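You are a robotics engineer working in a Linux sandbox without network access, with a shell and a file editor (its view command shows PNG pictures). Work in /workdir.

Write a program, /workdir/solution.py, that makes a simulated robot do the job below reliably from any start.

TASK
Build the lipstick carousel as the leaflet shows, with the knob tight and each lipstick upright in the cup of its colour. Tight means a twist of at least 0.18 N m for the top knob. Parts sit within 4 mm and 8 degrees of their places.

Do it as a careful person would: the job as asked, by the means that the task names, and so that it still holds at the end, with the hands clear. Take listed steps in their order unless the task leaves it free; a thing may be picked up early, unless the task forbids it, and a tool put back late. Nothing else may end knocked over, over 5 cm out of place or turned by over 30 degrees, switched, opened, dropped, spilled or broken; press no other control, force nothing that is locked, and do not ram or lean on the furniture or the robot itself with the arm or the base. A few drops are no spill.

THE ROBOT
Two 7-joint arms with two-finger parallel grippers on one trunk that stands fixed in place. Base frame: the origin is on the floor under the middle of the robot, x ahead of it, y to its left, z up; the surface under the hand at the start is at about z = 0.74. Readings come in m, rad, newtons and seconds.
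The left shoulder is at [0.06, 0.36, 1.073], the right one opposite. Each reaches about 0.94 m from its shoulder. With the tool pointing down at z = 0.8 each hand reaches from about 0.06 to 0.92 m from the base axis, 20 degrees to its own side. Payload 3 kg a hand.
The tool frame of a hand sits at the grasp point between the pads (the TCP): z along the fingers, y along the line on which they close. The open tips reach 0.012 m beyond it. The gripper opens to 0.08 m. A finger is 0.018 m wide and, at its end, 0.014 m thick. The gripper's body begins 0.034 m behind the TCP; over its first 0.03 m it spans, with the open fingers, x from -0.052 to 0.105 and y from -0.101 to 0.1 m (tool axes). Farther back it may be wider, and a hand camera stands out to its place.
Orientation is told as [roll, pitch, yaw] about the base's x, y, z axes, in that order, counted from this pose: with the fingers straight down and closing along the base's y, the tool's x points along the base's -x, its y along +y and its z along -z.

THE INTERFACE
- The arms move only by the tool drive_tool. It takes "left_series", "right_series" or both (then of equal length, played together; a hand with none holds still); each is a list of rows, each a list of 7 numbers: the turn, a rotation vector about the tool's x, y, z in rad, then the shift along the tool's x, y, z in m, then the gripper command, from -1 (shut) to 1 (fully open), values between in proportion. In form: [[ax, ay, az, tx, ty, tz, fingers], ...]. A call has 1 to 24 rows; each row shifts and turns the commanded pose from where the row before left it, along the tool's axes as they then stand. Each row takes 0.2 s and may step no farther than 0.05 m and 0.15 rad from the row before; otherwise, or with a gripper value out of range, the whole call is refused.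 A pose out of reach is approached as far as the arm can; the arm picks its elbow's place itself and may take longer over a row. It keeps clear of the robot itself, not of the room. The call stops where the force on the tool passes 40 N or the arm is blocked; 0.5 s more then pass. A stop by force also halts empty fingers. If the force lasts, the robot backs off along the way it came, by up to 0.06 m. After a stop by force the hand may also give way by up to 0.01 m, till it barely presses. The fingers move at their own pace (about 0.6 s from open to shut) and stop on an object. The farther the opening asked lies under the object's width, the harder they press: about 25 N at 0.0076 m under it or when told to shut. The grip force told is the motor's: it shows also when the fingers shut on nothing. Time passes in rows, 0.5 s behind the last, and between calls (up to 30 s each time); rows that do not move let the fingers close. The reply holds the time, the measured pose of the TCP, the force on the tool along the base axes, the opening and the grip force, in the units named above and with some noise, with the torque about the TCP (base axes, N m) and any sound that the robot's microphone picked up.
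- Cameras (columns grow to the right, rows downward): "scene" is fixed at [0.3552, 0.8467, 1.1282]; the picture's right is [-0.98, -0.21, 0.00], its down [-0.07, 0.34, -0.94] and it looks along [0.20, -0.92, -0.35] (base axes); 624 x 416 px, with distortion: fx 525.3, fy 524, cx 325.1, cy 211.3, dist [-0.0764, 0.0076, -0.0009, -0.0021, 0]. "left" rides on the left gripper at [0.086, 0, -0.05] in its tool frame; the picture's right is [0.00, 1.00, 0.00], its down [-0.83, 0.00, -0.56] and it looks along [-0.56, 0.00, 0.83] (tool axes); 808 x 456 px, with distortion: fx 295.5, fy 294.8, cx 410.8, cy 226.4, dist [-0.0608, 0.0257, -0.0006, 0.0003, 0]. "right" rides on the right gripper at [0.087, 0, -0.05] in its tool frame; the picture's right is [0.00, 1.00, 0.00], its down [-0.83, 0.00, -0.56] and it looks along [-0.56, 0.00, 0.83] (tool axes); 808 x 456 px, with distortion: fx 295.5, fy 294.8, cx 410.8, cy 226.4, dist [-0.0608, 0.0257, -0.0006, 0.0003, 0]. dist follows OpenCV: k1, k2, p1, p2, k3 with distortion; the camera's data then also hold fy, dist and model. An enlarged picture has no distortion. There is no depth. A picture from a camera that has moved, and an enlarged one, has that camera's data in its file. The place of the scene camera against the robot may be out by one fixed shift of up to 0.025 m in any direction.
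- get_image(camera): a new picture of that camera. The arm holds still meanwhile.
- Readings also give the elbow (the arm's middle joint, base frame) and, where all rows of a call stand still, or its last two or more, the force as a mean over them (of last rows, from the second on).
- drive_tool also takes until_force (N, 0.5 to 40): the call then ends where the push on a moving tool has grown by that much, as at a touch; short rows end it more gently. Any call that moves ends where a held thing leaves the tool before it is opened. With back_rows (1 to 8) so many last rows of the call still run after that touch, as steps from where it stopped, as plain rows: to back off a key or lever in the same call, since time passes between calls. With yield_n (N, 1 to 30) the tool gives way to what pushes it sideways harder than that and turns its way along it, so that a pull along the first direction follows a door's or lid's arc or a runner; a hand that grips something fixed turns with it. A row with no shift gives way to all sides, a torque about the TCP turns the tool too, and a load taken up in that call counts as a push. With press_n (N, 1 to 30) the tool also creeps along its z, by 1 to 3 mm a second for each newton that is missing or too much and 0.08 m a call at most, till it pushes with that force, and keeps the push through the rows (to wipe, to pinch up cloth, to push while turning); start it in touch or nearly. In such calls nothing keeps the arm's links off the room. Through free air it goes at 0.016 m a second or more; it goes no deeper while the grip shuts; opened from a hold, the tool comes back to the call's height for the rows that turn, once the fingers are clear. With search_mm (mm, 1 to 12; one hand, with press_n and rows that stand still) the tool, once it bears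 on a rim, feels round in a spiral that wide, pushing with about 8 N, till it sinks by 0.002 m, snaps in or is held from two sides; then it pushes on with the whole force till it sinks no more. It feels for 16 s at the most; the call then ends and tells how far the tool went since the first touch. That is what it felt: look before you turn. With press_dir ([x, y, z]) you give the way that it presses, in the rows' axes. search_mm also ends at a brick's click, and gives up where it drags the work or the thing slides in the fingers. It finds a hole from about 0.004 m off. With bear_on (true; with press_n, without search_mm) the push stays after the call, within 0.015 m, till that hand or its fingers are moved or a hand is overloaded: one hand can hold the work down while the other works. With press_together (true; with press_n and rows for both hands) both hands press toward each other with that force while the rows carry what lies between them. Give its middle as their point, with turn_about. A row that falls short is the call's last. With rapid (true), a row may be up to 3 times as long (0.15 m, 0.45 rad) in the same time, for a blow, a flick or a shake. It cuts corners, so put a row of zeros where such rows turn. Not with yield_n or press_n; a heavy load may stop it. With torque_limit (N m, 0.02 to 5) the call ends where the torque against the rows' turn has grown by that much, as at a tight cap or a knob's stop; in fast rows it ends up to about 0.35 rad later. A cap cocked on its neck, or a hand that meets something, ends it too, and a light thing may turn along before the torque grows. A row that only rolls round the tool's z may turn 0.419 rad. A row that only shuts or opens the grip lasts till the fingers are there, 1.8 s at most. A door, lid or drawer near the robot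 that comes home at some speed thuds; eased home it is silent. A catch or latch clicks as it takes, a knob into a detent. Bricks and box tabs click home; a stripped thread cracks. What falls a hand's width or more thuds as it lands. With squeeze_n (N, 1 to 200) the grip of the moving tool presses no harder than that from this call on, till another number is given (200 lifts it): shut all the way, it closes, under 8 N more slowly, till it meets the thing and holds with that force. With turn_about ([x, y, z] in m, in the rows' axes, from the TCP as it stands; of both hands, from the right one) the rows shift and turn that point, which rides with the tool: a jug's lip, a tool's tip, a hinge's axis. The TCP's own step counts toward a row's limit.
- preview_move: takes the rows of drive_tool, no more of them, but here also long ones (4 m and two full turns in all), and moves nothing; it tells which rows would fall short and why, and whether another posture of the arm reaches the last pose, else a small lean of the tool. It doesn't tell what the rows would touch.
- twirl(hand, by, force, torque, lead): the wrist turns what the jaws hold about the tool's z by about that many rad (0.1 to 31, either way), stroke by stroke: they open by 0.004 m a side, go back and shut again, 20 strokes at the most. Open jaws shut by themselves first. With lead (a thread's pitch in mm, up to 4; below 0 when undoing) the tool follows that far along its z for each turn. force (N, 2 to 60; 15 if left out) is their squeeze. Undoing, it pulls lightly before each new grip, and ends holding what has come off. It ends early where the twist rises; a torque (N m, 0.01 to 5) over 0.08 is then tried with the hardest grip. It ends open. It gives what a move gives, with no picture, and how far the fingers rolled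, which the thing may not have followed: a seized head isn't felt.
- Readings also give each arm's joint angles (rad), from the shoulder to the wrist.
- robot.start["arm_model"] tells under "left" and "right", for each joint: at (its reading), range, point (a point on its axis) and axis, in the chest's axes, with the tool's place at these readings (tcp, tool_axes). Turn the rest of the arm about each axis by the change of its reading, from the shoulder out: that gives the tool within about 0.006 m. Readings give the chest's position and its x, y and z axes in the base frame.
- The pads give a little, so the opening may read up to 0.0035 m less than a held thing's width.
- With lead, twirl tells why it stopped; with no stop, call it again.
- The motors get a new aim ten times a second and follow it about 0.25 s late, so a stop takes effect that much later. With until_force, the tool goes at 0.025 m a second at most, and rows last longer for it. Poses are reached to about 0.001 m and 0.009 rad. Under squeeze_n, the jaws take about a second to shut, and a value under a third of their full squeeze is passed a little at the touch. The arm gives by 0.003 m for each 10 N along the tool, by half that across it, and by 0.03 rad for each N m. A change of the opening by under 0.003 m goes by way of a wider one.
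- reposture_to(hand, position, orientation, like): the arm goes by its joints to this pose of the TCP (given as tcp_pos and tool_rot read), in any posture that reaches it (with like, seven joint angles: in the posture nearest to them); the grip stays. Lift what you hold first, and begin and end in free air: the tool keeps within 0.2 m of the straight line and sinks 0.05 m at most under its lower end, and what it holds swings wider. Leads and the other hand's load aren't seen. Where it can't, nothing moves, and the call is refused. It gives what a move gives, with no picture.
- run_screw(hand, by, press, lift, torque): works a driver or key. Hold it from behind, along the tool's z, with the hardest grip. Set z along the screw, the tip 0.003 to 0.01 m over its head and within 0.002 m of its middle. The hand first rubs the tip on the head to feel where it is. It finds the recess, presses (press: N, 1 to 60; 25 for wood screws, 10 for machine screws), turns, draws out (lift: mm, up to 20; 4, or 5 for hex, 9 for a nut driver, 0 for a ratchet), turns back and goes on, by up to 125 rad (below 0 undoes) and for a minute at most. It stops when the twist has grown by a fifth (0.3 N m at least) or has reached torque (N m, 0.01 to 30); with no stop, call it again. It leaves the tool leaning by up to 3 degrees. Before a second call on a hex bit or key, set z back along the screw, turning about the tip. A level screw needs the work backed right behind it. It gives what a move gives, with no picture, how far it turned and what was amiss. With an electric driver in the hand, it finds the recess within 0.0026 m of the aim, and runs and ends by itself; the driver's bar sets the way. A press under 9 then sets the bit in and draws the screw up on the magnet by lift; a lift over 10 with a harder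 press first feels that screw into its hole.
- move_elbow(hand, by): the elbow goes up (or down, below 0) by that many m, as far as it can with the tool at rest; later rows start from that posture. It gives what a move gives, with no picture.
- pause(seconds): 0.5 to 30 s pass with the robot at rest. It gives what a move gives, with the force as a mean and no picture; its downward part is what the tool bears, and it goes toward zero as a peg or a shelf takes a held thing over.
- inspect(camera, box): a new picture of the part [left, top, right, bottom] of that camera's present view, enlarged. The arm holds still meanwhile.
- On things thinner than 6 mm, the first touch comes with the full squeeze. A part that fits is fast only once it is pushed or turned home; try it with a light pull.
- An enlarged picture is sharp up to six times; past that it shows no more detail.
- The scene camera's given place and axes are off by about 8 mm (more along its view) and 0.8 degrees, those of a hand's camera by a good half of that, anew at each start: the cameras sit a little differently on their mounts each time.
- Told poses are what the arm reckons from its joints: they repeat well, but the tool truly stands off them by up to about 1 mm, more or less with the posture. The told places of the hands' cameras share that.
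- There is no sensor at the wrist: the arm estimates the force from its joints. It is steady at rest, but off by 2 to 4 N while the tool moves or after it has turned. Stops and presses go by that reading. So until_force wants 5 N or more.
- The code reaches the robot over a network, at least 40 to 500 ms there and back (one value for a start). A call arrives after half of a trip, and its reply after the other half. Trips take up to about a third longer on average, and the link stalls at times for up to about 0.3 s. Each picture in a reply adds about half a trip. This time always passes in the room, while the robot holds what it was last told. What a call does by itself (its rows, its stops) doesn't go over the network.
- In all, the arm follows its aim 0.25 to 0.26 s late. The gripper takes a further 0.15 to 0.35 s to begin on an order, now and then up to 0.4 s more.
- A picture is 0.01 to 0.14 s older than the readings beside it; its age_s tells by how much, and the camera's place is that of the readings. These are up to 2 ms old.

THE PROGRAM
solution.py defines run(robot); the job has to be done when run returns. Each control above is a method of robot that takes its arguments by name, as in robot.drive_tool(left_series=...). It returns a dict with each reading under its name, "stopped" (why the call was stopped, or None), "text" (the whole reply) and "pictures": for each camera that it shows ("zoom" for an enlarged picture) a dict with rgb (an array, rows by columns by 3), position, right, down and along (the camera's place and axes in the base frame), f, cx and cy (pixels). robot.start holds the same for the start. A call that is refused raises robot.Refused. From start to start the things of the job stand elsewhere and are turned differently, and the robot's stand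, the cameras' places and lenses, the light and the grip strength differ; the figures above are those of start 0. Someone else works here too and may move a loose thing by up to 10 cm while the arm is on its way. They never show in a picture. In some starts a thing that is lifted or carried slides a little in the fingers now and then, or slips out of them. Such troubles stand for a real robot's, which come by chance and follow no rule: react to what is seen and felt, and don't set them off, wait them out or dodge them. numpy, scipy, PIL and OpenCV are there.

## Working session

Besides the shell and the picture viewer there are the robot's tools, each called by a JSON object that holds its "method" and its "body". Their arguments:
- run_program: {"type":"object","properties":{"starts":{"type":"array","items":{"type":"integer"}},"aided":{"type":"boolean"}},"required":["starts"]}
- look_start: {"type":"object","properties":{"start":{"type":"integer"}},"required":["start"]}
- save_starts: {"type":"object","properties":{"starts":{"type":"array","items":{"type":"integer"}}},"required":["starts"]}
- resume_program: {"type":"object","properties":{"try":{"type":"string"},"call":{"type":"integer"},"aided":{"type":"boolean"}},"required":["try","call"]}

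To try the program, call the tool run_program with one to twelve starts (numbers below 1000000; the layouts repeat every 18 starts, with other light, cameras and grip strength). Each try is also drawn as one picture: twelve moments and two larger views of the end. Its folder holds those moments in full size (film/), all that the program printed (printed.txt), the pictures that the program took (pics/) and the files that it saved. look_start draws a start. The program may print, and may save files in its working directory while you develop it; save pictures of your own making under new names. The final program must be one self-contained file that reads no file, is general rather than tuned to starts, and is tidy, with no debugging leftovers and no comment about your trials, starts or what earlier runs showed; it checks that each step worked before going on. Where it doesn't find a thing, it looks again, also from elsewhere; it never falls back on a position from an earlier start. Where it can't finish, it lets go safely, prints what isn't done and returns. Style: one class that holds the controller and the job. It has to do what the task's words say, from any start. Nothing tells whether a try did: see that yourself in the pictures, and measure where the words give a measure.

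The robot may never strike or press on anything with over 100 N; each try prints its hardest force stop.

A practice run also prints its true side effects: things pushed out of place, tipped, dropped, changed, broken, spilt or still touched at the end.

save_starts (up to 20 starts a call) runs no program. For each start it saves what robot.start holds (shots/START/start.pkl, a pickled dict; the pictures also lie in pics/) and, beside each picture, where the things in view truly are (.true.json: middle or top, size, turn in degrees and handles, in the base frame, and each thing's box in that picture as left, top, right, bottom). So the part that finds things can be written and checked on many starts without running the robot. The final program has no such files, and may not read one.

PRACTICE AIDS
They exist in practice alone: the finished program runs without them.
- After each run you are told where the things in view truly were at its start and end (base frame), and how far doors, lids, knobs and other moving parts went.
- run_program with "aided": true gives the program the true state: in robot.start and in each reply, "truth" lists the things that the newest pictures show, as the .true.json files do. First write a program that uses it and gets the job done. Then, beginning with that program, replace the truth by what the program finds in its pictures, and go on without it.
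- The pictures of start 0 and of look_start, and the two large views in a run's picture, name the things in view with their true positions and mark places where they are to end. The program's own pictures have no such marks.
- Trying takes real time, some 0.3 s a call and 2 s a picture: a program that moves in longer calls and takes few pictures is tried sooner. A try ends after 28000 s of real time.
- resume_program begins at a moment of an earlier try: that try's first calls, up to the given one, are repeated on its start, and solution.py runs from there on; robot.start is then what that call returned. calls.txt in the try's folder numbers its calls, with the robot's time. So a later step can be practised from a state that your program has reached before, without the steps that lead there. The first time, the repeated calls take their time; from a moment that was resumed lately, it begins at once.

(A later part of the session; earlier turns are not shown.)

```bash
cd /workdir && cat -n src/40_job.py | sed -n 1,420p
```

```text
     1	def within_reach(arm, tool):
     2	    """The pose, shifted to or from the shoulder where the arm could not stretch or fold so far."""
     3	    inward, stretch = (arm.shoulder - tool[:3, 3]) * (1, 1, 0), posture(arm, tool)[0]
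     4	    return pose(inward / norm(inward) * (stretch - np.clip(stretch, FOLDED, STRETCHED))) @ tool
     5	
     6	
     7	def rows_for(path, opening):
     8	    steps = [inv(before) @ after for before, after in pairwise(path)]
     9	    fingers = np.clip(opening / 0.04 - 1, -1, 1)
    10	    return np.round([[*turn_of(step), *step[:3, 3], fingers] for step in steps], 6).tolist()
    11	
    12	
    13	def leg(arm, start, goal, pace):
    14	    """Poses for the rows of a straight move that begins and ends gently."""
    15	    marks = [between(arm, start, goal, share) for share in np.linspace(0, 1, 13)]
    16	    steps = [inv(before) @ after for before, after in pairwise(marks)]
    17	    rows = 12 * max(max(norm(step[:3, 3]) / pace, norm(turn_of(step)) / 0.14) for step in steps)
    18	    speeds = [0.5, *[1] * int(np.ceil(rows - 1.2)), 0.55, 0.15]
    19	    return [between(arm, start, goal, share) for share in np.cumsum(speeds) / sum(speeds)]
    20	
    21	
    22	def viewpoint(spot, distance, yaw, slant):
    23	    """The tool's pose from which its camera looks at a spot, slanted from the vertical."""
    24	    camera = pose(spot, yaw * UP) @ pose(turn=(0, -slant, 0)) @ DOWN @ spin(TURN / 4)
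    25	    return camera @ pose(-distance * UP) @ inv(CAMERA_MOUNT)
    26	
    27	
    28	# ------------------------------------------------------------------------------ the job
    29	
    30	# The left hand's first views, mirrored for the right one: x, y, distance, yaw, slant.
    31	SURVEY = [(0.74, 0.36, 0.38, 0, 0.45), (0.6, 0.27, 0.42, -1.5, 0.6), (0.72, 0, 0.44, -0.4, 0.7),
    32	          (0.48, 0.02, 0.36, -0.2, 0.35), (0.58, 0.22, 0.4, 1.2, 0.5), (0.46, 0.36, 0.36, 0, 0.3)]
    33	NOOKS = [(0.86, 0.38), (0.86, -0.38), (0.7, 0), (0.52, 0.38), (0.52, -0.38), (0.4, 0)]
    34	CALIBRATION = [0.004, 0.004, 0.008, 0.008, 0.008, 0.008, MM, MM, MM]
    35	BRISK, GENTLE = 0.045, 0.003  # m for each row
    36	CEILING = 1.12  # a height at which a hand may swing without meeting anything
    37	STROKE = 1.9  # rad that the hand turns the knob, either side of the wrist's middle
    38	PITCH, KNOB_HOME, KNOB_OPENING = 1.25 * MM, 154.4 * MM, 46 * MM
    39	TIGHT = 0.18  # N m
    40	
    41	
    42	def is_tight(twists):
    43	    """Readings of the twist scatter, so those that only just suffice need more repeats."""
    44	    return sum(twist >= TIGHT for twist in twists) >= (2 if max(twists) >= TIGHT + 0.07 else 4)
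    45	
    46	
    47	class CarouselBuilder:
    48	    """Controls both arms and builds the carousel. A step that fails raises RuntimeError."""
    49	
    50	    def __init__(self, robot):
    51	        self.robot, self.readings = robot, robot.start
    52	        self.arms = [self.new_arm("left", 1), self.new_arm("right", -1)]
    53	        self.things = [Record(name=name, shape=MODELS[name], pose=None, failures=[])
    54	                       for name in [*MODELS, "bearing", *["divider"] * 3]]
    55	        self.leaflet, self.base, self.large, self.small = self.named("leaflet", "base", "turntable")
    56	        self.places = self.list_places()
    57	        self.clutter = self.trays = self.bare = None  # maps of edges, trays and free surface
    58	        self.step = None  # the transfer that is under way
    59	        self.last_seen = []  # spots where things were lost from sight
    60	        self.twists = [0]  # what the knob has taken in each gentle stroke
    61	
    62	    def new_arm(self, name, side):
    63	        picture = self.robot.start["pictures"][name]
    64	        arm = Record(name=name, side=side, shoulder=np.array([0.06, 0.36 * side, 1.073]),
    65	                     lens=lens_of(picture), frame=np.array(picture["rgb"].shape[1::-1]),
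    66	                     mount_error=np.eye(4), shift=np.zeros(3), bias=np.zeros(6), opening=0.08,
    67	                     rest=pose((0.35, 0.52 * side, 1.06)) @ DOWN, load=None, hold=None, stuck=False)
    68	        self.match_readings(arm, picture)
    69	        return arm
    70	
    71	    def list_places(self):
    72	        """The leaflet's steps. Seats are a part's possible poses on its carrier; it goes in by
    73	        depth, and may be let go and slide the last stretch where the post keeps the hand off.
    74	        """
    75	        def place(name, carrier, seat, turns, depth, slide=0):
    76	            return Record(name=name, carrier=carrier, depth=depth * MM, slide=slide * MM,
    77	                          seats=[seat @ spin(k * TURN / turns) for k in range(turns)], thing=None)
    78	
    79	        def on_post(name, height, turns=72):
    80	            return place(name, self.base, raised(spin(TURN / 8), height * MM), turns,
    81	                         164 - height, max(130 - height, 0))
    82	
    83	        return [on_post("bearing", 16.8), on_post("large turntable", 25.8, 4),
    84	                *(place("divider", self.large, spin(k * TURN / 4) @ pose((0.047, 0, 0.004)), 2, 42)
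    85	                  for k in range(4)),
    86	                on_post("sleeve", 71.8), on_post("bearing", 93.8),
    87	                on_post("small turntable", 102.8, 4), on_post("washer", 146.4),
    88	                on_post("knob", 161),
    89	                *(place(shade + " lipstick", self.small, pose(cup_place(shade) * MM), 72, 20)
    90	                  for shade in SHADES)]
    91	
    92	    def named(self, *words):
    93	        return [thing for thing in self.things if thing.name.endswith(words)]
    94	
    95	    def standing(self):
    96	        """The things whose poses are known, other than those in the hands."""
    97	        return [thing for thing in self.things if thing.pose is not None
    98	                and not among(thing, [arm.load for arm in self.arms])]
    99	
   100	    def missing(self):
   101	        return [thing.name for thing in self.things if thing.pose is None]
   102	
   103	    def loose(self):
   104	        """The parts that have not been put on the carousel."""
   105	        return [thing for thing in self.named(*GRIPS)
   106	                if not among(thing, [place.thing for place in self.places])]
   107	
   108	    def loose_near(self, thing, radius):
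   109	        """The loose parts within a radius of a thing, the nearest first."""
   110	        def distance(other):
   111	            return norm((other.pose - thing.pose)[:2, 3])
   112	
   113	        return sorted((other for other in self.loose() if distance(other) < radius), key=distance)
   114	
   115	    def free_places(self, name):
   116	        return [place for place in self.places if place.name == name and place.thing is None]
   117	
   118	    def decks(self):
   119	        """The base and the turntables that are on it."""
   120	        return [deck for deck in (self.base, self.large, self.small)
   121	                if not among(deck, self.loose())]
   122	
   123	    def other(self, arm):
   124	        return self.arms[arm is self.arms[0]]
   125	
   126	    # Moving the arms
   127	
   128	    def tool(self, arm):
   129	        told = pose(self.readings[arm.name + "_tcp_pos"],
   130	                    Rotation.from_euler("xyz", self.readings[arm.name + "_tool_rot"]).as_rotvec())
   131	        return pose(arm.shift) @ nudged(told @ DOWN, arm.bias)
   132	
   133	    def match_readings(self, arm, picture):
   134	        """Makes the readings of the tool's pose agree with the place told for its camera."""
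   135	        LOG('bias', arm.name, (told_camera(picture) @ inv(CAMERA_MOUNT) - pose(-arm.shift) @ self.tool(arm))[:3, 3] * 1000, turn_of(told_camera(picture) @ inv(CAMERA_MOUNT) @ inv(self.tool(arm))) * 1000)  #dev
   136	        arm.bias = np.zeros(6)
   137	        read, told = self.tool(arm), pose(arm.shift) @ told_camera(picture) @ inv(CAMERA_MOUNT)
   138	        arm.bias = np.r_[(told - read)[:3, 3], turn_of(told @ inv(read))]
   139	
   140	    def width(self, arm):
   141	        return self.readings[arm.name + "_grip_width"]
   142	
   143	    def drive(self, arm, path, **options):
   144	        """Takes the tool through a pose for each row; returns why it was stopped, if it was."""
   145	        rows = rows_for([self.tool(arm), *path], arm.opening)
   146	        for first in range(0, len(rows), 24):
   147	            self.readings = self.robot.drive_tool(**{arm.name + "_series": rows[first:first + 24]},
   148	                                                  **options)
   149	            if arm.load is not None:
   150	                self.check_load(arm)
   151	            if self.readings["stopped"]:
   152	                return self.readings["stopped"]
   153	            if norm((path[:first + 24][-1] - self.tool(arm))[:3, 3]) > 0.03:
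   154	                arm.stuck = True
   155	                return "it falls short of its pose"
   156	        return ""
   157	
   158	    def centre_load(self, arm):
   159	        """Shut fingers have their load midway between them."""
   160	        held = inv(self.tool(arm)) @ arm.load.pose
   161	        held[1, 3] -= carried(held, self.step.grip.tips * UP)[1]
   162	        arm.hold, arm.load.pose = inv(held), self.tool(arm) @ held
   163	
   164	    def check_load(self, arm, excess=2 * MM):
   165	        thing = arm.load
   166	        thing.pose = self.tool(arm) @ inv(arm.hold)
   167	        width = self.step.grip.width
   168	        if not max(width - 4.5 * MM, 0.4 * MM) < self.width(arm) < width + excess:
   169	            arm.load = None
   170	            self.set_fingers(arm, self.width(arm) + 0.01)
   171	            raise RuntimeError(f"the {thing.name} does not sit in the fingers")
   172	
   173	    def set_fingers(self, arm, opening):
   174	        arm.opening = opening
   175	        self.drive(arm, [self.tool(arm)] * 2)
   176	
   177	    def glide(self, arm, *corners, pace=BRISK):
   178	        """Moves through free air, straight from one pose to the next."""
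   179	        corners = [within_reach(arm, corner) for corner in corners]
   180	        path = [within_reach(arm, frame) for start, goal in pairwise([self.tool(arm), *corners])
   181	                if norm(goal - start) > 1e-4 for frame in leg(arm, start, goal, pace)]
   182	        stopped = self.drive(arm, path + [corners[-1]])
   183	        if stopped:
   184	            raise RuntimeError(f"the {arm.name} arm was stopped: {stopped}")
   185	
   186	    def settle(self, arm, goal, tolerance=1.2 * MM):
   187	        """Moves to a pose near by and works off what the joints' friction leaves undone."""
   188	        for _ in range(4):
   189	            self.glide(arm, goal, pace=0.02)
   190	            error = inv(goal) @ self.tool(arm)
   191	            LOG('  settle', error[:3, 3] * 1000, turn_of(error) * 1000)  #dev
   192	            if max(norm(error[:3, 3] * (1, 1, 0.3)), norm(turn_of(error)) / 15) < tolerance:
   193	                return
   194	        if norm(error[:3, 3]) > 3 * MM:
   195	            raise RuntimeError(f"the {arm.name} arm does not reach its pose")
   196	
   197	    def lower(self, arm, goal):
   198	        """Goes down until the tool touches; returns how far it stays above the goal."""
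   199	        self.drive(arm, leg(arm, self.tool(arm), goal, GENTLE), until_force=7)
   200	        LOG('  lower', (self.tool(arm) - goal)[:3, 3] * 1000, self.readings['stopped'], self.readings[arm.name + '_force'])  #dev
   201	        return (self.tool(arm) - goal)[2, 3]
   202	
   203	    def unwind(self, arm):
   204	        """Lifts an arm that is stuck or has wound up its shoulder, and gives it a fresh posture."""
   205	        angles, start = arm.name + "_joint angles", self.tool(arm)
   206	        if arm.stuck or (arm.load is None and abs(self.readings[angles][2]) > 2):
   207	            LOG('  unwind', arm.name, arm.stuck, start[:3, 3], self.readings[angles], self.readings['t'])  #dev
   208	            high = within_reach(arm, raised(start, CEILING - start[2, 3]))
   209	            self.drive(arm, [within_reach(arm, frame) for frame in leg(arm, start, high, BRISK)])
   210	            arm.stuck = False
   211	            if self.tool(arm)[2, 3] > CEILING - 0.1:
   212	                with suppress(self.robot.Refused):
   213	                    self.readings = self.robot.reposture_to(
   214	                        hand=arm.name, position=[0.45, 0.5 * arm.side, CEILING],
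   215	                        orientation=[0, 0, 0], like=list(self.robot.start[angles]))
   216	            LOG('  unwind', self.tool(arm)[:3, 3], self.readings[angles], self.readings['t'])  #dev
   217	
   218	    def raise_elbow(self, arm):
   219	        """Brings the elbow back up where turns of the wrist have swung it aside."""
   220	        across = wrist_frame(arm, self.tool(arm)[:3, 3], -UP)[:3, 1]
   221	        if abs((self.readings[arm.name + "_elbow"] - arm.shoulder) @ across) > 0.12:
   222	            LOG('  elbow', self.readings[arm.name + "_elbow"], self.readings[arm.name + '_joint angles'])  #dev
   223	            self.readings = self.robot.move_elbow(hand=arm.name, by=0.15)
   224	            LOG('  elbow', self.readings[arm.name + "_elbow"], self.readings[arm.name + '_joint angles'])  #dev
   225	
   226	    def travel(self, arm, goal, stay_high=False):
   227	        """Moves over everything that stands on the table, and then down to a pose."""
   228	        self.unwind(arm)
   229	        self.raise_elbow(arm)
   230	        start, goal, other = self.tool(arm), within_reach(arm, goal), self.other(arm)
   231	        way = [between(arm, start, goal, share) for share in np.linspace(0, 1, 25)]
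   232	        if min(norm((frame - self.tool(other))[:2, 3]) for frame in way[12:]) < 0.29:
   233	            farther = max(other.side * (goal - other.rest)[1, 3] + 0.29, 0)
   234	            self.glide(other, pose((0, other.side * farther, 0)) @ other.rest)
   235	        heights = relief(self.standing(), wide=True).clip(TABLE + 0.075)
   236	        load = [] if arm.load is None else [carried(inv(arm.hold), arm.load.shape.cloud)]
   237	        top = 0.025 + max(frame[2, 3] + intrusion(heights, arm, frame, self.width(arm), load=load)
   238	                          for frame in way)
   239	        corners = [raised(frame, max(top - frame[2, 3], 0)) for frame in (start, goal)]
   240	        self.glide(arm, *corners, *[goal] * (not stay_high))
   241	
   242	    def stand_by(self, arm):
   243	        """Brings a hand to where it is clear of the work and its camera sees the carousel."""
   244	        spot = self.base.pose[:3, 3] * (1, 1, 0) + (max(0.4 - self.base.pose[0, 3], 0), 0, 1.03)
   245	        goal = pose(spot, -arm.side * TURN / 4 * UP) @ pose((-0.38, 0, 0), (0, -0.26, 0)) @ DOWN
   246	        if norm((goal - self.tool(arm))[:3, 3]) > 0.02:
   247	            arm.opening = 0.08
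   248	            self.travel(arm, goal, stay_high=True)
   249	
   250	    # Looking
   251	
   252	    def look(self, arm, spot=None, radius=None):
   253	        """A new view from a hand's camera, enlarged to a radius about a spot if one is given."""
   254	        if spot is None:
   255	            picture = self.robot.get_image(camera=arm.name)["pictures"][arm.name]
   256	        else:
   257	            ray = arm.lens @ carried(inv(self.tool(arm) @ CAMERA_MOUNT @ arm.mount_error), spot)
   258	            half = arm.frame * np.clip(radius * arm.lens[1, 1] / ray[2] / arm.frame[1], 1 / 12, 0.5)
   259	            middle = np.clip(ray[:2] / ray[2], half, arm.frame - half)
   260	            limits = [round(limit) for limit in (*(middle - half), *(middle + half))]
   261	            picture = self.robot.inspect(camera=arm.name, box=limits)["pictures"]["zoom"]
   262	        self.match_readings(arm, picture)
   263	        screens = [Record(shape=gripper(round(self.width(hand) / MM)), pose=self.tool(hand))
   264	                   for hand in self.arms]
   265	        screens += [Record(shape=hand.load.shape, pose=hand.load.pose)
   266	                    for hand in self.arms if hand.load is not None]
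   267	        return TAG(make_view(picture, arm, screens), picture)  #dev
   268	        return make_view(picture, arm, screens)
   269	
   270	    def survey(self):
   271	        """Looks over the table, calibrates the cameras on the large parts and finds the rest."""
   272	        views = []
   273	        for arm in self.arms:
   274	            other = self.other(arm)
   275	            self.glide(other, other.rest)
   276	            for x, y, distance, yaw, slant in SURVEY:
   277	                spot = x, y * arm.side, TABLE
   278	                self.glide(arm, viewpoint(spot, distance, yaw * arm.side, slant))
   279	                views.append(self.look(arm))
   280	            arm.table_tone = table_tone(views[-len(SURVEY):])
   281	        search(self.named("base", "turntable"), views, [], spread=0.015, least=0.05)
   282	        self.calibrate(views, 0.015)
   283	        for thing in self.things:
   284	            thing.pose = None
   285	        search([self.leaflet], views, [], spread=0.05, least=0.3)
   286	        self.search_missing(views, WORK_AREA, fallen=False)
   287	        if self.leaflet.pose is None or self.base.pose is None:
   288	            raise RuntimeError("the leaflet or the base is not to be seen")
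   289	        self.calibrate(views, 0.004)
   290	        evidence = evidence_maps(views, self.standing(), WORK_AREA)
   291	        table, tray = (evidence(TRAY, list(COLOURS).index(name)) for name in ("table", "tray"))
   292	        self.clutter = abs(evidence(TRAY + MM, None))
   293	        self.trays, self.bare = tray > np.maximum(0.97 * table, 0.3), table - self.clutter > 0.35
   294	        for thing in self.things:  #dev
   295	            SHOW('survey', thing, views, self)  #dev
   296	        LOG('arms', [(a.mount_error[:3, 3] * 1000, turn_of(a.mount_error) * 1000, a.shift * 1000) for a in self.arms])  #dev
   297	
   298	    def calibrate(self, views, spread):
   299	        if self.base.pose is not None:
   300	            self.base.pose[2, 3] = TABLE
   301	        groups = [([thing], table_slack(thing, rise=(0.3 if thing is self.base else 3) * MM))
   302	                  for thing in self.standing()]
   303	        fit(groups, views, self.standing(), spread, [(arm, CALIBRATION) for arm in self.arms])
   304	
   305	    def search_missing(self, views, area, fallen):
   306	        SNAP('search_missing', self, views, area)  #dev
   307	        for words in (("base", "turntable"), ("divider", "lipstick"),
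   308	                      ("bearing", "sleeve", "washer", "knob")):
   309	            missing = [thing for thing in self.named(*words) if thing.pose is None]
   310	            if missing:
   311	                search(missing, views, self.standing(), area, fallen=fallen)
   312	
   313	    def look_around(self, spot):
   314	        """Views of a spot from three sides, and the area that they cover."""
   315	        arm, views = self.arms[int(spot[1] < 0)], []
   316	        arm.opening = 0.08
   317	        for yaw in np.arctan2(spot[1] - arm.shoulder[1], spot[0]) + np.array([-0.9, 0, 0.9]):
   318	            tools = {slant: viewpoint(spot, 0.35, yaw, slant) for slant in (0.6, 0.45, 0.3, 0.15)}
   319	            easiest = min(tools, key=lambda slant: strain(arm, tools[slant]) - slant)
   320	            self.travel(arm, tools[easiest], stay_high=True)
   321	            views.append(self.look(arm))
   322	        return views, np.add.outer(spot[:2], (-0.22, 0.22))
   323	
   324	    def lose(self, thing):
   325	        if thing.pose is not None:
   326	            self.last_seen.append(thing.pose[:2, 3])
   327	        thing.pose = None
   328	
   329	    def find_missing(self):
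   330	        """Looks where things were last seen, and then all over, until every one is found."""
   331	        nooks = list(NOOKS)
   332	        for _ in range(2 * len(NOOKS)):
   333	            if not self.missing() or not self.last_seen + nooks:
   334	                break
   335	            views, area = self.look_around((*(self.last_seen or nooks).pop(0), TABLE))
   336	            for thing in self.loose():
   337	                if thing.pose is not None:
   338	                    seen = match(thing, views, self.standing())
   339	                    if seen.shown > 1 and seen.score < 0.15:
   340	                        SHOW('gone', thing, views, self)  #dev
   341	                        self.lose(thing)
   342	            sought = [thing for thing in self.things if thing.pose is None]  #dev
   343	            self.search_missing(views, area, fallen=True)
   344	            for thing in sought:  #dev
   345	                SHOW('found', thing, views, self)  #dev
   346	        self.last_seen = []
   347	        if self.missing():
   348	            raise RuntimeError("not to be seen: " + ", ".join(self.missing()))
   349	
   350	    def find_carousel(self):
   351	        """Finds the carousel anew by its uppermost deck; returns the views of it."""
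   352	        top = self.decks()[-1]
   353	        views, area = self.look_around(top.pose[:3, 3])
   354	        found = Record(name=top.name, pose=None)
   355	        search([found], views, [self.leaflet], area, least=0.3, level=top.pose[2, 3])
   356	        if found.pose is not None:
   357	            LOG('carousel moved', (found.pose - top.pose)[:3, 3] * 1000)  #dev
   358	            top.pose = self.nearest_twin(top, found.pose, views)
   359	            self.base.pose[:2, 3] = found.pose[:2, 3]
   360	        self.track(views[0].arm, views)
   361	        return views
   362	
   363	    def nearest_twin(self, deck, frame, views):
   364	        """Of the poses in which a deck looks as in this one, that which its parts bear out."""
   365	        seats = [(place.thing.shape, place.seats[0]) for place in self.places
   366	                 if place.carrier is deck and place.thing is not None]
   367	
   368	        def merit(twin):
   369	            parts = [Record(shape=shape, pose=twin @ seat) for shape, seat in seats]
   370	            return (sum(is_seen(part, views, [deck]) for part in parts),
   371	                    -abs(yaw_of(inv(deck.pose) @ twin)))
   372	
   373	        angles = np.arange(0, TURN, deck.shape.period or TURN)
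   374	        return max((frame @ spin(angle) for angle in angles), key=merit)
   375	
   376	    def watch(self, arm, spot):
   377	        """The other hand's view of a spot on the carousel."""
   378	        return self.look(self.other(arm), spot - 0.22 * (spot[2] - TABLE) * UP, 0.095)
   379	
   380	    def track(self, arm, views):
   381	        """Follows the carousel, which slides and turns freely, and the hand's load, which may
   382	        have slid and swung in the fingers. The last view's camera may be out by a little.
   383	        """
   384	        SNAP('track', self, arm, views, None)  #dev
   385	        self.base.pose[2, 3] = TABLE
   386	        self.reseat(self.places)
   387	        decks = self.decks()
   388	        groups = [(decks, [1.5 * MM, 1.5 * MM, MM, 0, 0, 0]),
   389	                  *(([deck], [0.3 * MM] * 3 + [0, 0, 0.05]) for deck in decks[1:])]
   390	        views[-1].arm = Record(**vars(views[-1].arm))
   391	        cameras = [(views[-1].arm, [0] * 6 + [1.5 * MM] * 3)]
   392	        fit(groups, views, self.standing(), 0.006, cameras)
   393	        if decks[1:]:
   394	            turn_to_fit(decks[-1], views)
   395	            self.reseat(self.places)
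   396	        if arm.load is not None:
   397	            self.centre_load(arm)
   398	            before = arm.load.pose  #dev
   399	            axes = self.tool(arm)[:3, :3]  #dev
   400	            slack = [0.004, MM, 0.004, 0.01, 0.06, 0.02 * bool(arm.load.shape.period)]
   401	            groups.append(([arm.load], slack_along(self.tool(arm), slack)))
   402	            fit(groups[-1:], views, self.standing(), 0.016)
   403	        fit(groups, views, self.standing(), 0.006, cameras)
   404	        self.reseat([place for place in self.places if place.carrier is not self.base])
   405	        for thing in decks:  #dev
   406	            SHOW('  track', thing, views, self)  #dev
   407	        LOG('  watcher', (views[-1].arm.shift - self.arms[views[-1].arm.side < 0].shift) * 1000)  #dev
   408	        if match(decks[-1], views, self.standing()).score < 0.25:
   409	            raise RuntimeError("the carousel is not where it was")
   410	        if arm.load is not None:
   411	            LOG('  in hand', axes.T @ (arm.load.pose - before)[:3, 3] * 1000, axes.T @ turn_of(arm.load.pose @ inv(before)) * 1000)  #dev
   412	            SHOW('  load', arm.load, views, self)  #dev
   413	            if not is_seen(arm.load, views, self.standing()):
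   414	                raise RuntimeError(f"the {arm.load.name} is not seen in the fingers")
   415	            arm.hold = inv(arm.load.pose) @ self.tool(arm)
   416	
   417	    def reseat(self, places):
   418	        """Lets the parts in these places follow their carriers; a turntable keeps its turn."""
   419	        for place in places:
   420	            if place.thing is not None:
```

```bash
cd /workdir && cat -n src/40_job.py | sed -n 420,770p
```

```text
   420	            if place.thing is not None:
   421	                seat = place.carrier.pose @ place.seats[0]
   422	                if place.name.endswith("turntable"):
   423	                    seat = pose(seat[:3, 3], yaw_of(place.thing.pose) * UP)
   424	                place.thing.pose = seat
   425	
   426	    def confirm(self, thing, place, seat, views):
   427	        """Notes a thing as being in its place if the views bear that out, and else as lost."""
   428	        last, thing.pose = thing.pose, place.carrier.pose @ seat
   429	        lean = 0.003 if place.carrier is self.base else 0.03
   430	        slack = [MM, MM, 0.003, lean, lean, 0.1 * bool(thing.shape.period)]
   431	        fit([([thing], slack)], views, self.standing(), 0.004)
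   432	        error = inv(place.carrier.pose @ seat) @ thing.pose
   433	        LOG('  seat', error[:3, 3] * 1000, turn_of(error) * 1000)  #dev
   434	        SHOW('  seat', thing, views, self)  #dev
   435	        place.thing = thing
   436	        if not (is_seen(thing, views, self.standing()) and norm(error[:3, 3]) < 0.003
   437	                and lean_of(error) < 0.12):
   438	            place.thing, thing.pose = None, last
   439	            self.lose(thing)
   440	
   441	    # Planning
   442	
   443	    def plan_transfer(self, thing, places, others):
   444	        """Chooses the arm, the grip, the place and the pose in it for a thing."""
   445	        heights, grip = relief([other for other in others if other is not thing]), grip_on(thing)
   446	        floor = carried(thing.pose, thing.shape.cloud)[:, 2].min() + 1.5 * MM
   447	        if len(thing.failures) % 2 and floor > TRAY - MM and not is_lying(thing):
   448	            floor = max(floor, TRAY_RIM + 0.3 * MM)  # the tray's rim may have been in the way
   449	        clutter = self.clutter + 1.5 * self.trays * (floor < TRAY - MM)
   450	        setting_costs = {}
   451	
   452	        def setting(arm, hold, place, seat):
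   453	            tool = place.carrier.pose @ seat @ hold
   454	            # With its camera on its own side, a hand leaves the other hand a second view.
   455	            yield 0.4 * abs(wrapped(yaw_of(tool) - 2.2 * arm.side))
   456	            yield strain(arm, tool) + repeat_cost(thing, tool)
   457	            fall = fall_height(heights, arm, tool, grip)
   458	            yield (np.inf if fall > place.slide else 3 + 5 * fall if fall
   459	                   else crowding(heights, arm, tool, release_opening(grip)))
   460	            return dict(place=place, seat=seat)
   461	
   462	        def best_setting(arm, hold):
   463	            return cheapest(setting(arm, hold, place, seat)
   464	                            for place in places for seat in place.seats)
   465	
   466	        def option(arm, hold, opening, off, cost):
   467	            yield cost
   468	            tool = thing.pose @ hold @ off
   469	            tool = raised(tool, max(floor - lowest_tip(tool), 0))
   470	            yield 6 * max(arm.side * (places[0].carrier.pose - tool)[1, 3], 0)
   471	            yield strain(arm, tool) + repeat_cost(thing, tool)
   472	            kind = arm.name, *np.round(hold if thing.shape.period else hold[2], 3).flat
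   473	            if kind not in setting_costs:
   474	                setting_costs[kind] = best_setting(arm, hold).cost
   475	            yield setting_costs[kind]
   476	            yield clutter_cost(clutter, thing, tool, opening)
   477	            yield crowding(heights, arm, tool, opening)
   478	            best = best_setting(arm, hold)
   479	            yield best.cost - setting_costs[kind]
   480	            return dict(thing=thing, grip=grip, arm=arm, hold=hold, opening=opening,
   481	                        approach=inv(thing.pose) @ tool, place=best.place, seat=best.seat)
   482	
   483	        return cheapest(option(arm, hold, opening, off, cost + extra)
   484	                        for arm, (cost, hold), (extra, opening, off)
   485	                        in product(self.arms, holds(thing, grip), approaches(thing, grip)))
   486	
   487	    def plan_aside(self, thing, obstacles=()):
   488	        """A plan that stands a thing on a free spot. A squat one rights itself from a lean; one
   489	        that cannot be stood up as it lies is first laid down another way round.
   490	        """
   491	        others = [*self.standing(), *obstacles]
   492	        place = Record(carrier=Record(pose=free_spot(thing, others, self.bare)), slide=0)
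   493	        lean = 0.4 * (is_lying(thing) and is_squat(thing))
   494	        rest = pose(thing.shape.radius * np.sin(lean) * UP, lean * np.cross(thing.pose[2, :3], UP))
   495	        place.seats = [spin(angle) @ rest for angle in spaced(0, TURN, TURN / 72)]
   496	        plan = self.plan_transfer(thing, [place], others)
   497	        if plan.cost == np.inf and is_lying(thing):
   498	            outward = np.copysign(TURN / 4, place.carrier.pose[1, 3])
   499	            place.seats = [spin(outward + yaw) @ lying_pose(thing.name) for yaw in (-0.4, 0, 0.4)]
   500	            plan = self.plan_transfer(thing, [place], others)
   501	        return plan
   502	
   503	    def plan_step(self, name):
   504	        """A plan that puts a part of this name in its place, or else clears the way for that."""
   505	        places = self.free_places(name)[:4 if name == "divider" else 1]
   506	        parts = [thing for thing in self.loose() if thing.name == name]
   507	        direct = (self.plan_transfer(part, places, self.standing())
   508	                  for part in parts if not is_lying(part))
   509	        for plan in chain(direct, map(self.plan_aside, self.loose_near(parts[0], 0.13))):
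   510	            if plan.cost < np.inf:
   511	                return plan
   512	        raise RuntimeError(f"there is no way to grip the {name}")
   513	
   514	    # The steps
   515	
   516	    def pick(self, plan):
   517	        arm, thing, views = plan.arm, plan.thing, []
   518	        arm.opening = plan.opening
   519	        slack = table_slack(thing, 0.003, MM)
   520	        if plan.grip.offset:  # a divider, seen edge-on, shows little of its length and height
   521	            slack = slack_along(thing.pose, [0.4 * MM, 3 * MM, 0.4 * MM, 0.04, 0, 0.1])
   522	        above = (carried(thing.pose, thing.shape.cloud)[:, 2].max() + 0.008
   523	                 - lowest_tip(thing.pose @ plan.approach))
   524	        for move, height in ((self.travel, above + 0.08), (self.settle, above)):
   525	            move(arm, raised(thing.pose @ plan.approach, height))
   526	            views.append(self.look(arm, carried(thing.pose, thing.shape.middle),
   527	                                   thing.shape.size + 0.012))
   528	            fit([([thing], slack)], views, self.standing(), 0.006)
   529	            SHOW('  pick', thing, views, self)  #dev
   530	            if not is_seen(thing, views[-1:], self.standing()):
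   531	                raise RuntimeError(f"the {thing.name} is not where it was")
   532	        plan.origin = thing.pose
   533	        self.settle(arm, raised(thing.pose @ plan.approach, above - 0.004))
   534	        leeway = np.clip(above / 5, 2.5 * MM, 4.5 * MM)
   535	        if self.lower(arm, thing.pose @ plan.approach) > leeway:
   536	            raise RuntimeError(f"the fingers do not get down beside the {thing.name}")
   537	        self.set_fingers(arm, 0)
   538	        LOG('  held', (inv(self.tool(arm)) @ thing.pose)[:3, 3] * 1000, self.width(arm), self.readings[arm.name + '_grip_force'], self.readings[arm.name + '_force'])  #dev
   539	        arm.load = thing
   540	        self.centre_load(arm)
   541	        self.check_load(arm, 1.2 * MM)  # a wider grip has caught a tray's rim as well
   542	        self.glide(arm, raised(self.tool(arm), 0.03), pace=0.01)
   543	
   544	    def insert(self, plan):
   545	        """Lines the load up over its place and lowers it as far as the hand can follow."""
   546	        arm, thing, place = plan.arm, plan.thing, plan.place
   547	
   548	        def seated(height=0.0):
   549	            return raised(place.carrier.pose @ plan.seat @ arm.hold, height)
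   550	
   551	        self.travel(arm, seated(place.depth + 0.018))
   552	        self.stand_by(self.other(arm))
   553	        for attempt in range(7):
   554	            mouth = carried(place.carrier.pose @ plan.seat, place.depth * UP)
   555	            views = [self.look(arm, thing.pose[:3, 3], thing.shape.size + 0.035),
   556	                     self.watch(arm, mouth)]
   557	            self.track(arm, views)
   558	            error = inv(self.tool(arm)) @ seated(place.depth + 0.018)
   559	            LOG('  error', error[:3, 3] * 1000, turn_of(error) * 1000)  #dev
   560	            if norm(error[:3, 3]) < 0.005 and norm(turn_of(error)) < 0.07:
   561	                aside = pose(carried(spin(2.1 * attempt), (MM * (attempt > 1), 0, 0)))
   562	                fall = fall_height(relief(self.standing()), arm, seated(), plan.grip)
   563	                self.settle(arm, aside @ seated(place.depth + 0.003), 0.5 * MM)
   564	                leeway = np.clip(place.depth / 3, 2 * MM, 6 * MM)
   565	                if self.lower(arm, aside @ seated(min(fall, place.slide))) < leeway:
   566	                    return
   567	            self.glide(arm, seated(place.depth + 0.018), pace=0.01)
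   568	        raise RuntimeError(f"the {thing.name} does not go into its place")
   569	
   570	    def release(self, arm):
   571	        arm.load = None
   572	        self.set_fingers(arm, release_opening(self.step.grip))
   573	
   574	    def set_down(self, arm, goal):
   575	        """Lowers the load on to the table or a tray, with the tool at about this pose."""
   576	        self.travel(arm, raised(goal, 0.03))
   577	        self.settle(arm, raised(goal, 0.025))
   578	        self.lower(arm, raised(goal, -0.003))
   579	        self.release(arm)
   580	        self.glide(arm, raised(self.tool(arm), 0.08), pace=0.025)
   581	
   582	    def advance_slots(self, step):
   583	        """Pushes the divider between the open fingers round the post, if the way is clear, to
   584	        bring a free slot to where the hand reaches it and the other hand sees it well.
   585	        """
   586	        arm, post, start = step.arm, pose(self.base.pose[:3, 3]), self.tool(step.arm)
   587	        heights = relief([self.leaflet, *(part for part in self.loose() if part is not step.thing)])
   588	        angles = [wrapped(3 / 8 * TURN * arm.side - yaw_of(self.large.pose @ place.seats[0]))
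   589	                  for place in self.free_places("divider") if place is not step.place]
   590	        for angle in sorted(angles, key=abs):
   591	            if not 0.25 < abs(angle) < 2.4:
   592	                return
   593	            swing = [post @ spin(angle * (1 - np.cos(phase)) / 2) @ inv(post) @ start
   594	                     for phase in np.linspace(0, np.pi, int(4 + 11 * abs(angle)))[1:]]
   595	            LOG('  swing', angle, max(strain(arm, tool) + crowding(heights, arm, tool, 0) for tool in swing))  #dev
   596	            if all(strain(arm, tool) + crowding(heights, arm, tool, 0) < 2.5 for tool in swing):
   597	                self.drive(arm, swing)
   598	                self.large.pose = self.large.pose @ spin(yaw_of(self.tool(arm) @ inv(start)))
   599	                self.reseat(self.places)
   600	                return
   601	
   602	    def check_seat(self, step):
   603	        """Lifts the open hand and makes sure that the thing has stayed in its place."""
   604	        arm, thing, place = step.arm, step.thing, step.place
   605	        thing.pose = place.carrier.pose @ step.seat
   606	        self.glide(arm, raised(self.tool(arm), 0.08), pace=0.025)
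   607	        middle = carried(thing.pose, thing.shape.middle)
   608	        views = [self.look(arm, middle, thing.shape.size + 0.035), self.watch(arm, middle)]
   609	        self.track(arm, views)
   610	        self.confirm(thing, place, step.seat, views)
   611	        if place.thing is None:
   612	            raise RuntimeError(f"the {thing.name} is not seen in its place")
   613	
   614	    def transfer(self, plan):
   615	        LOG('==', plan.thing.name, self.readings['t'], plan.arm.name, round(plan.cost, 1), plan.opening, posture(plan.arm, T := plan.thing.pose @ plan.approach), np.degrees([lean_of(T @ DOWN), np.arcsin(T[2, 1]), yaw_of(T @ DOWN)]), '' if among(plan.place, self.places) else ('ASIDE', plan.place.carrier.pose[:3, 3], lean_of(plan.seat)))  #dev
   616	        arm, place, self.step = plan.arm, plan.place, plan
   617	        self.stand_by(self.other(arm))
   618	        self.pick(plan)
   619	        if among(place, self.places):
   620	            self.insert(plan)
   621	            self.release(arm)
   622	            if place.name == "divider":
   623	                self.advance_slots(plan)
   624	            self.check_seat(plan)
   625	        else:
   626	            self.set_down(arm, place.carrier.pose @ plan.seat @ plan.hold)
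   627	            self.lose(plan.thing)
   628	        self.step = None
   629	        self.find_missing()
   630	
   631	    def roll(self, arm, steps, **options):
   632	        start = self.tool(arm)
   633	        return self.drive(arm, [start @ spin(angle) for angle in np.cumsum(steps)], **options)
   634	
   635	    def turn_knob(self, arm, steps):
   636	        """One stroke, pressing so that the base does not turn along. Returns its twist: the
   637	        wrist's torque at the end, less what it reads once the fingers are open.
   638	        """
   639	        torque, limit = arm.name + "_wrist_torque", 0.35
   640	        self.set_fingers(arm, 0)
   641	        if abs(self.width(arm) - 2 * MODELS["knob"].radius) > 0.003:
   642	            self.set_fingers(arm, KNOB_OPENING)
   643	            raise RuntimeError("the knob is not between the fingers")
   644	        start = self.readings[torque][2]
   645	        stopped = self.roll(arm, [0, 0, 0, *steps], press_n=14, torque_limit=limit)
   646	        end = self.readings[torque][2]
   647	        LOG('  stroke', round(posture(arm, self.tool(arm))[1], 2), self.tool(arm)[:3, 3], self.width(arm), self.readings[arm.name + '_force'])  #dev
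   648	        self.set_fingers(arm, KNOB_OPENING)
   649	        if "torque" in stopped:
   650	            return max(start + limit - self.readings[torque][2], TIGHT)
   651	        return end - self.readings[torque][2]
   652	
   653	    def tighten(self, place):
   654	        """Runs the knob down its thread, then goes on gently until it proves to be tight."""
   655	        def grip(arm):
   656	            axis = carried(self.base.pose, (KNOB_HOME + 0.018) * UP)
   657	            return wrist_frame(arm, axis, -UP) @ spin(arm.side * TURN / 8 - STROKE)
   658	
   659	        arm = min(self.arms, key=lambda arm: abs(posture(arm, grip(arm))[0] - 0.5))
   660	        self.step = step = Record(arm=arm, thing=place.thing, place=place,
   661	                                  seat=pose((place.thing.pose - self.base.pose)[2, 3] * UP))
   662	        self.stand_by(self.other(arm))
   663	        arm.opening, firm = KNOB_OPENING, False
   664	        for stroke in range(35):
   665	            if stroke == 0 or firm:  # a firm stroke may shift the base
   666	                spot = place.thing.pose[:3, 3]
   667	                self.travel(arm, raised(grip(arm), 0.045))
   668	                self.track(arm, [self.look(arm, spot - 0.03 * UP, 0.08), self.watch(arm, spot)])
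   669	                self.settle(arm, raised(grip(arm), 0.03))
   670	            self.settle(arm, grip(arm))
   671	            gap = step.seat[2, 3] - KNOB_HOME
   672	            if firm or gap < 0.6 * PITCH:
   673	                self.twists.append(self.turn_knob(arm, [0.06] * 15))
   674	                firm = self.twists[-1] >= TIGHT
   675	            else:  # the reading of a fast stroke is too rough to count
   676	                firm = self.turn_knob(arm, [0.3] * 12) >= TIGHT
   677	            turned = posture(arm, self.tool(arm))[1] + STROKE
   678	            step.seat = raised(step.seat, -min(turned / TURN * PITCH, gap))
   679	            count = int(turned / 0.3) + 3
   680	            self.roll(arm, [-turned / count] * count)
   681	            LOG('  twist', self.twists[-1], firm, self.readings['t'], self.tool(arm)[2, 3], PEEK(self, self.other(arm)) if self.twists[-1] > 0.15 else '')  #dev
   682	            if is_tight(self.twists):
   683	                self.check_seat(step)
   684	                self.step, place.seats = None, [step.seat]
   685	                return
   686	        raise RuntimeError("the knob does not get tight")
   687	
   688	    def clear_corners(self):
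   689	        """Sets aside those parts that the turntables would keep the hands from later on."""
   690	        turntables = [Record(shape=MODELS[place.name], pose=self.base.pose @ raised(seat, 0.022))
   691	                      for place in self.places if place.name.endswith("turntable")
   692	                      for seat in place.seats]
   693	        for thing in self.loose_near(self.base, 0.2):
   694	            if not thing.shape.period:
   695	                later = self.plan_aside(thing, turntables).cost
   696	                LOG('corner', thing.name, later)  #dev
   697	                if later > 9 and (plan := self.plan_aside(thing)).cost < later - 2:
   698	                    self.transfer(plan)
   699	
   700	    def follow_leaflet(self):
   701	        if len(self.decks()) == 1:
   702	            self.clear_corners()
   703	        for place in self.places:
   704	            for _ in range(6):
   705	                if place.thing is None:
   706	                    self.transfer(self.plan_step(place.name))
   707	            if place.thing is None:
   708	                raise RuntimeError(f"there is no way to put the {place.name} in its place")
   709	            if place.name == "knob" and not is_tight(self.twists):
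   710	                self.tighten(place)
   711	
   712	    def check_work(self):
   713	        views = self.find_carousel()
   714	        for place in self.places[-len(SHADES):]:
   715	            self.confirm(place.thing, place, place.seats[0], views)
   716	        if self.loose():
   717	            raise RuntimeError(f"the {self.loose()[0].name} is no longer seen in its cup")
   718	
   719	    def free_hands(self):
   720	        for arm in self.arms:
   721	            self.unwind(arm)
   722	            if arm.load is not None:
   723	                self.set_down(arm, self.step.origin @ arm.hold)
   724	            elif self.tool(arm)[2, 3] < TABLE + 0.2:
   725	                self.glide(arm, raised(self.tool(arm), 0.08), pace=0.025)
   726	
   727	    def take_stock(self):
   728	        """After a setback, finds out what has become of the carousel and of the last part."""
   729	        step = self.step
   730	        if step is not None:
   731	            step.thing.failures.append(self.tool(step.arm))
   732	        self.free_hands()
   733	        views, self.step = self.find_carousel(), None
   734	        if step is not None and among(step.place, self.places):
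   735	            self.confirm(step.thing, step.place, step.seat, views)
   736	        elif step is not None:
   737	            self.lose(step.thing)
   738	
   739	    def build(self):
   740	        setbacks = []
   741	        while len(setbacks) < 20 and all(setbacks.count(setback) < 6 for setback in setbacks):
   742	            try:
   743	                if self.clutter is None:
   744	                    self.survey()
   745	                else:
   746	                    self.take_stock()
   747	                self.find_missing()
   748	                self.follow_leaflet()
   749	                self.check_work()
   750	                break
   751	            except (RuntimeError, self.robot.Refused) as setback:
   752	                print("Setback:", setback)
   753	                LOG('SETBACK', setback, [(self.width(a), self.tool(a)[:3, 3]) for a in self.arms], self.readings['t'])  #dev
   754	                setbacks.append(str(setback))
   755	        with suppress(RuntimeError, self.robot.Refused):
   756	            self.free_hands()
   757	            for arm in self.arms:
   758	                self.travel(arm, arm.rest)
   759	        undone = [place.name for place in self.places if place.thing is None]
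   760	        undone += ["tightening the knob"] * (not is_tight(self.twists))
   761	        print("Not done: " + ", ".join(undone) if undone else
   762	              f"The carousel is built; the knob took a twist of {max(self.twists):.2f} N m.")
   763	
   764	
   765	def run(robot):
   766	    robot = RECORD(robot)  #dev
   767	    CarouselBuilder(robot).build()
```

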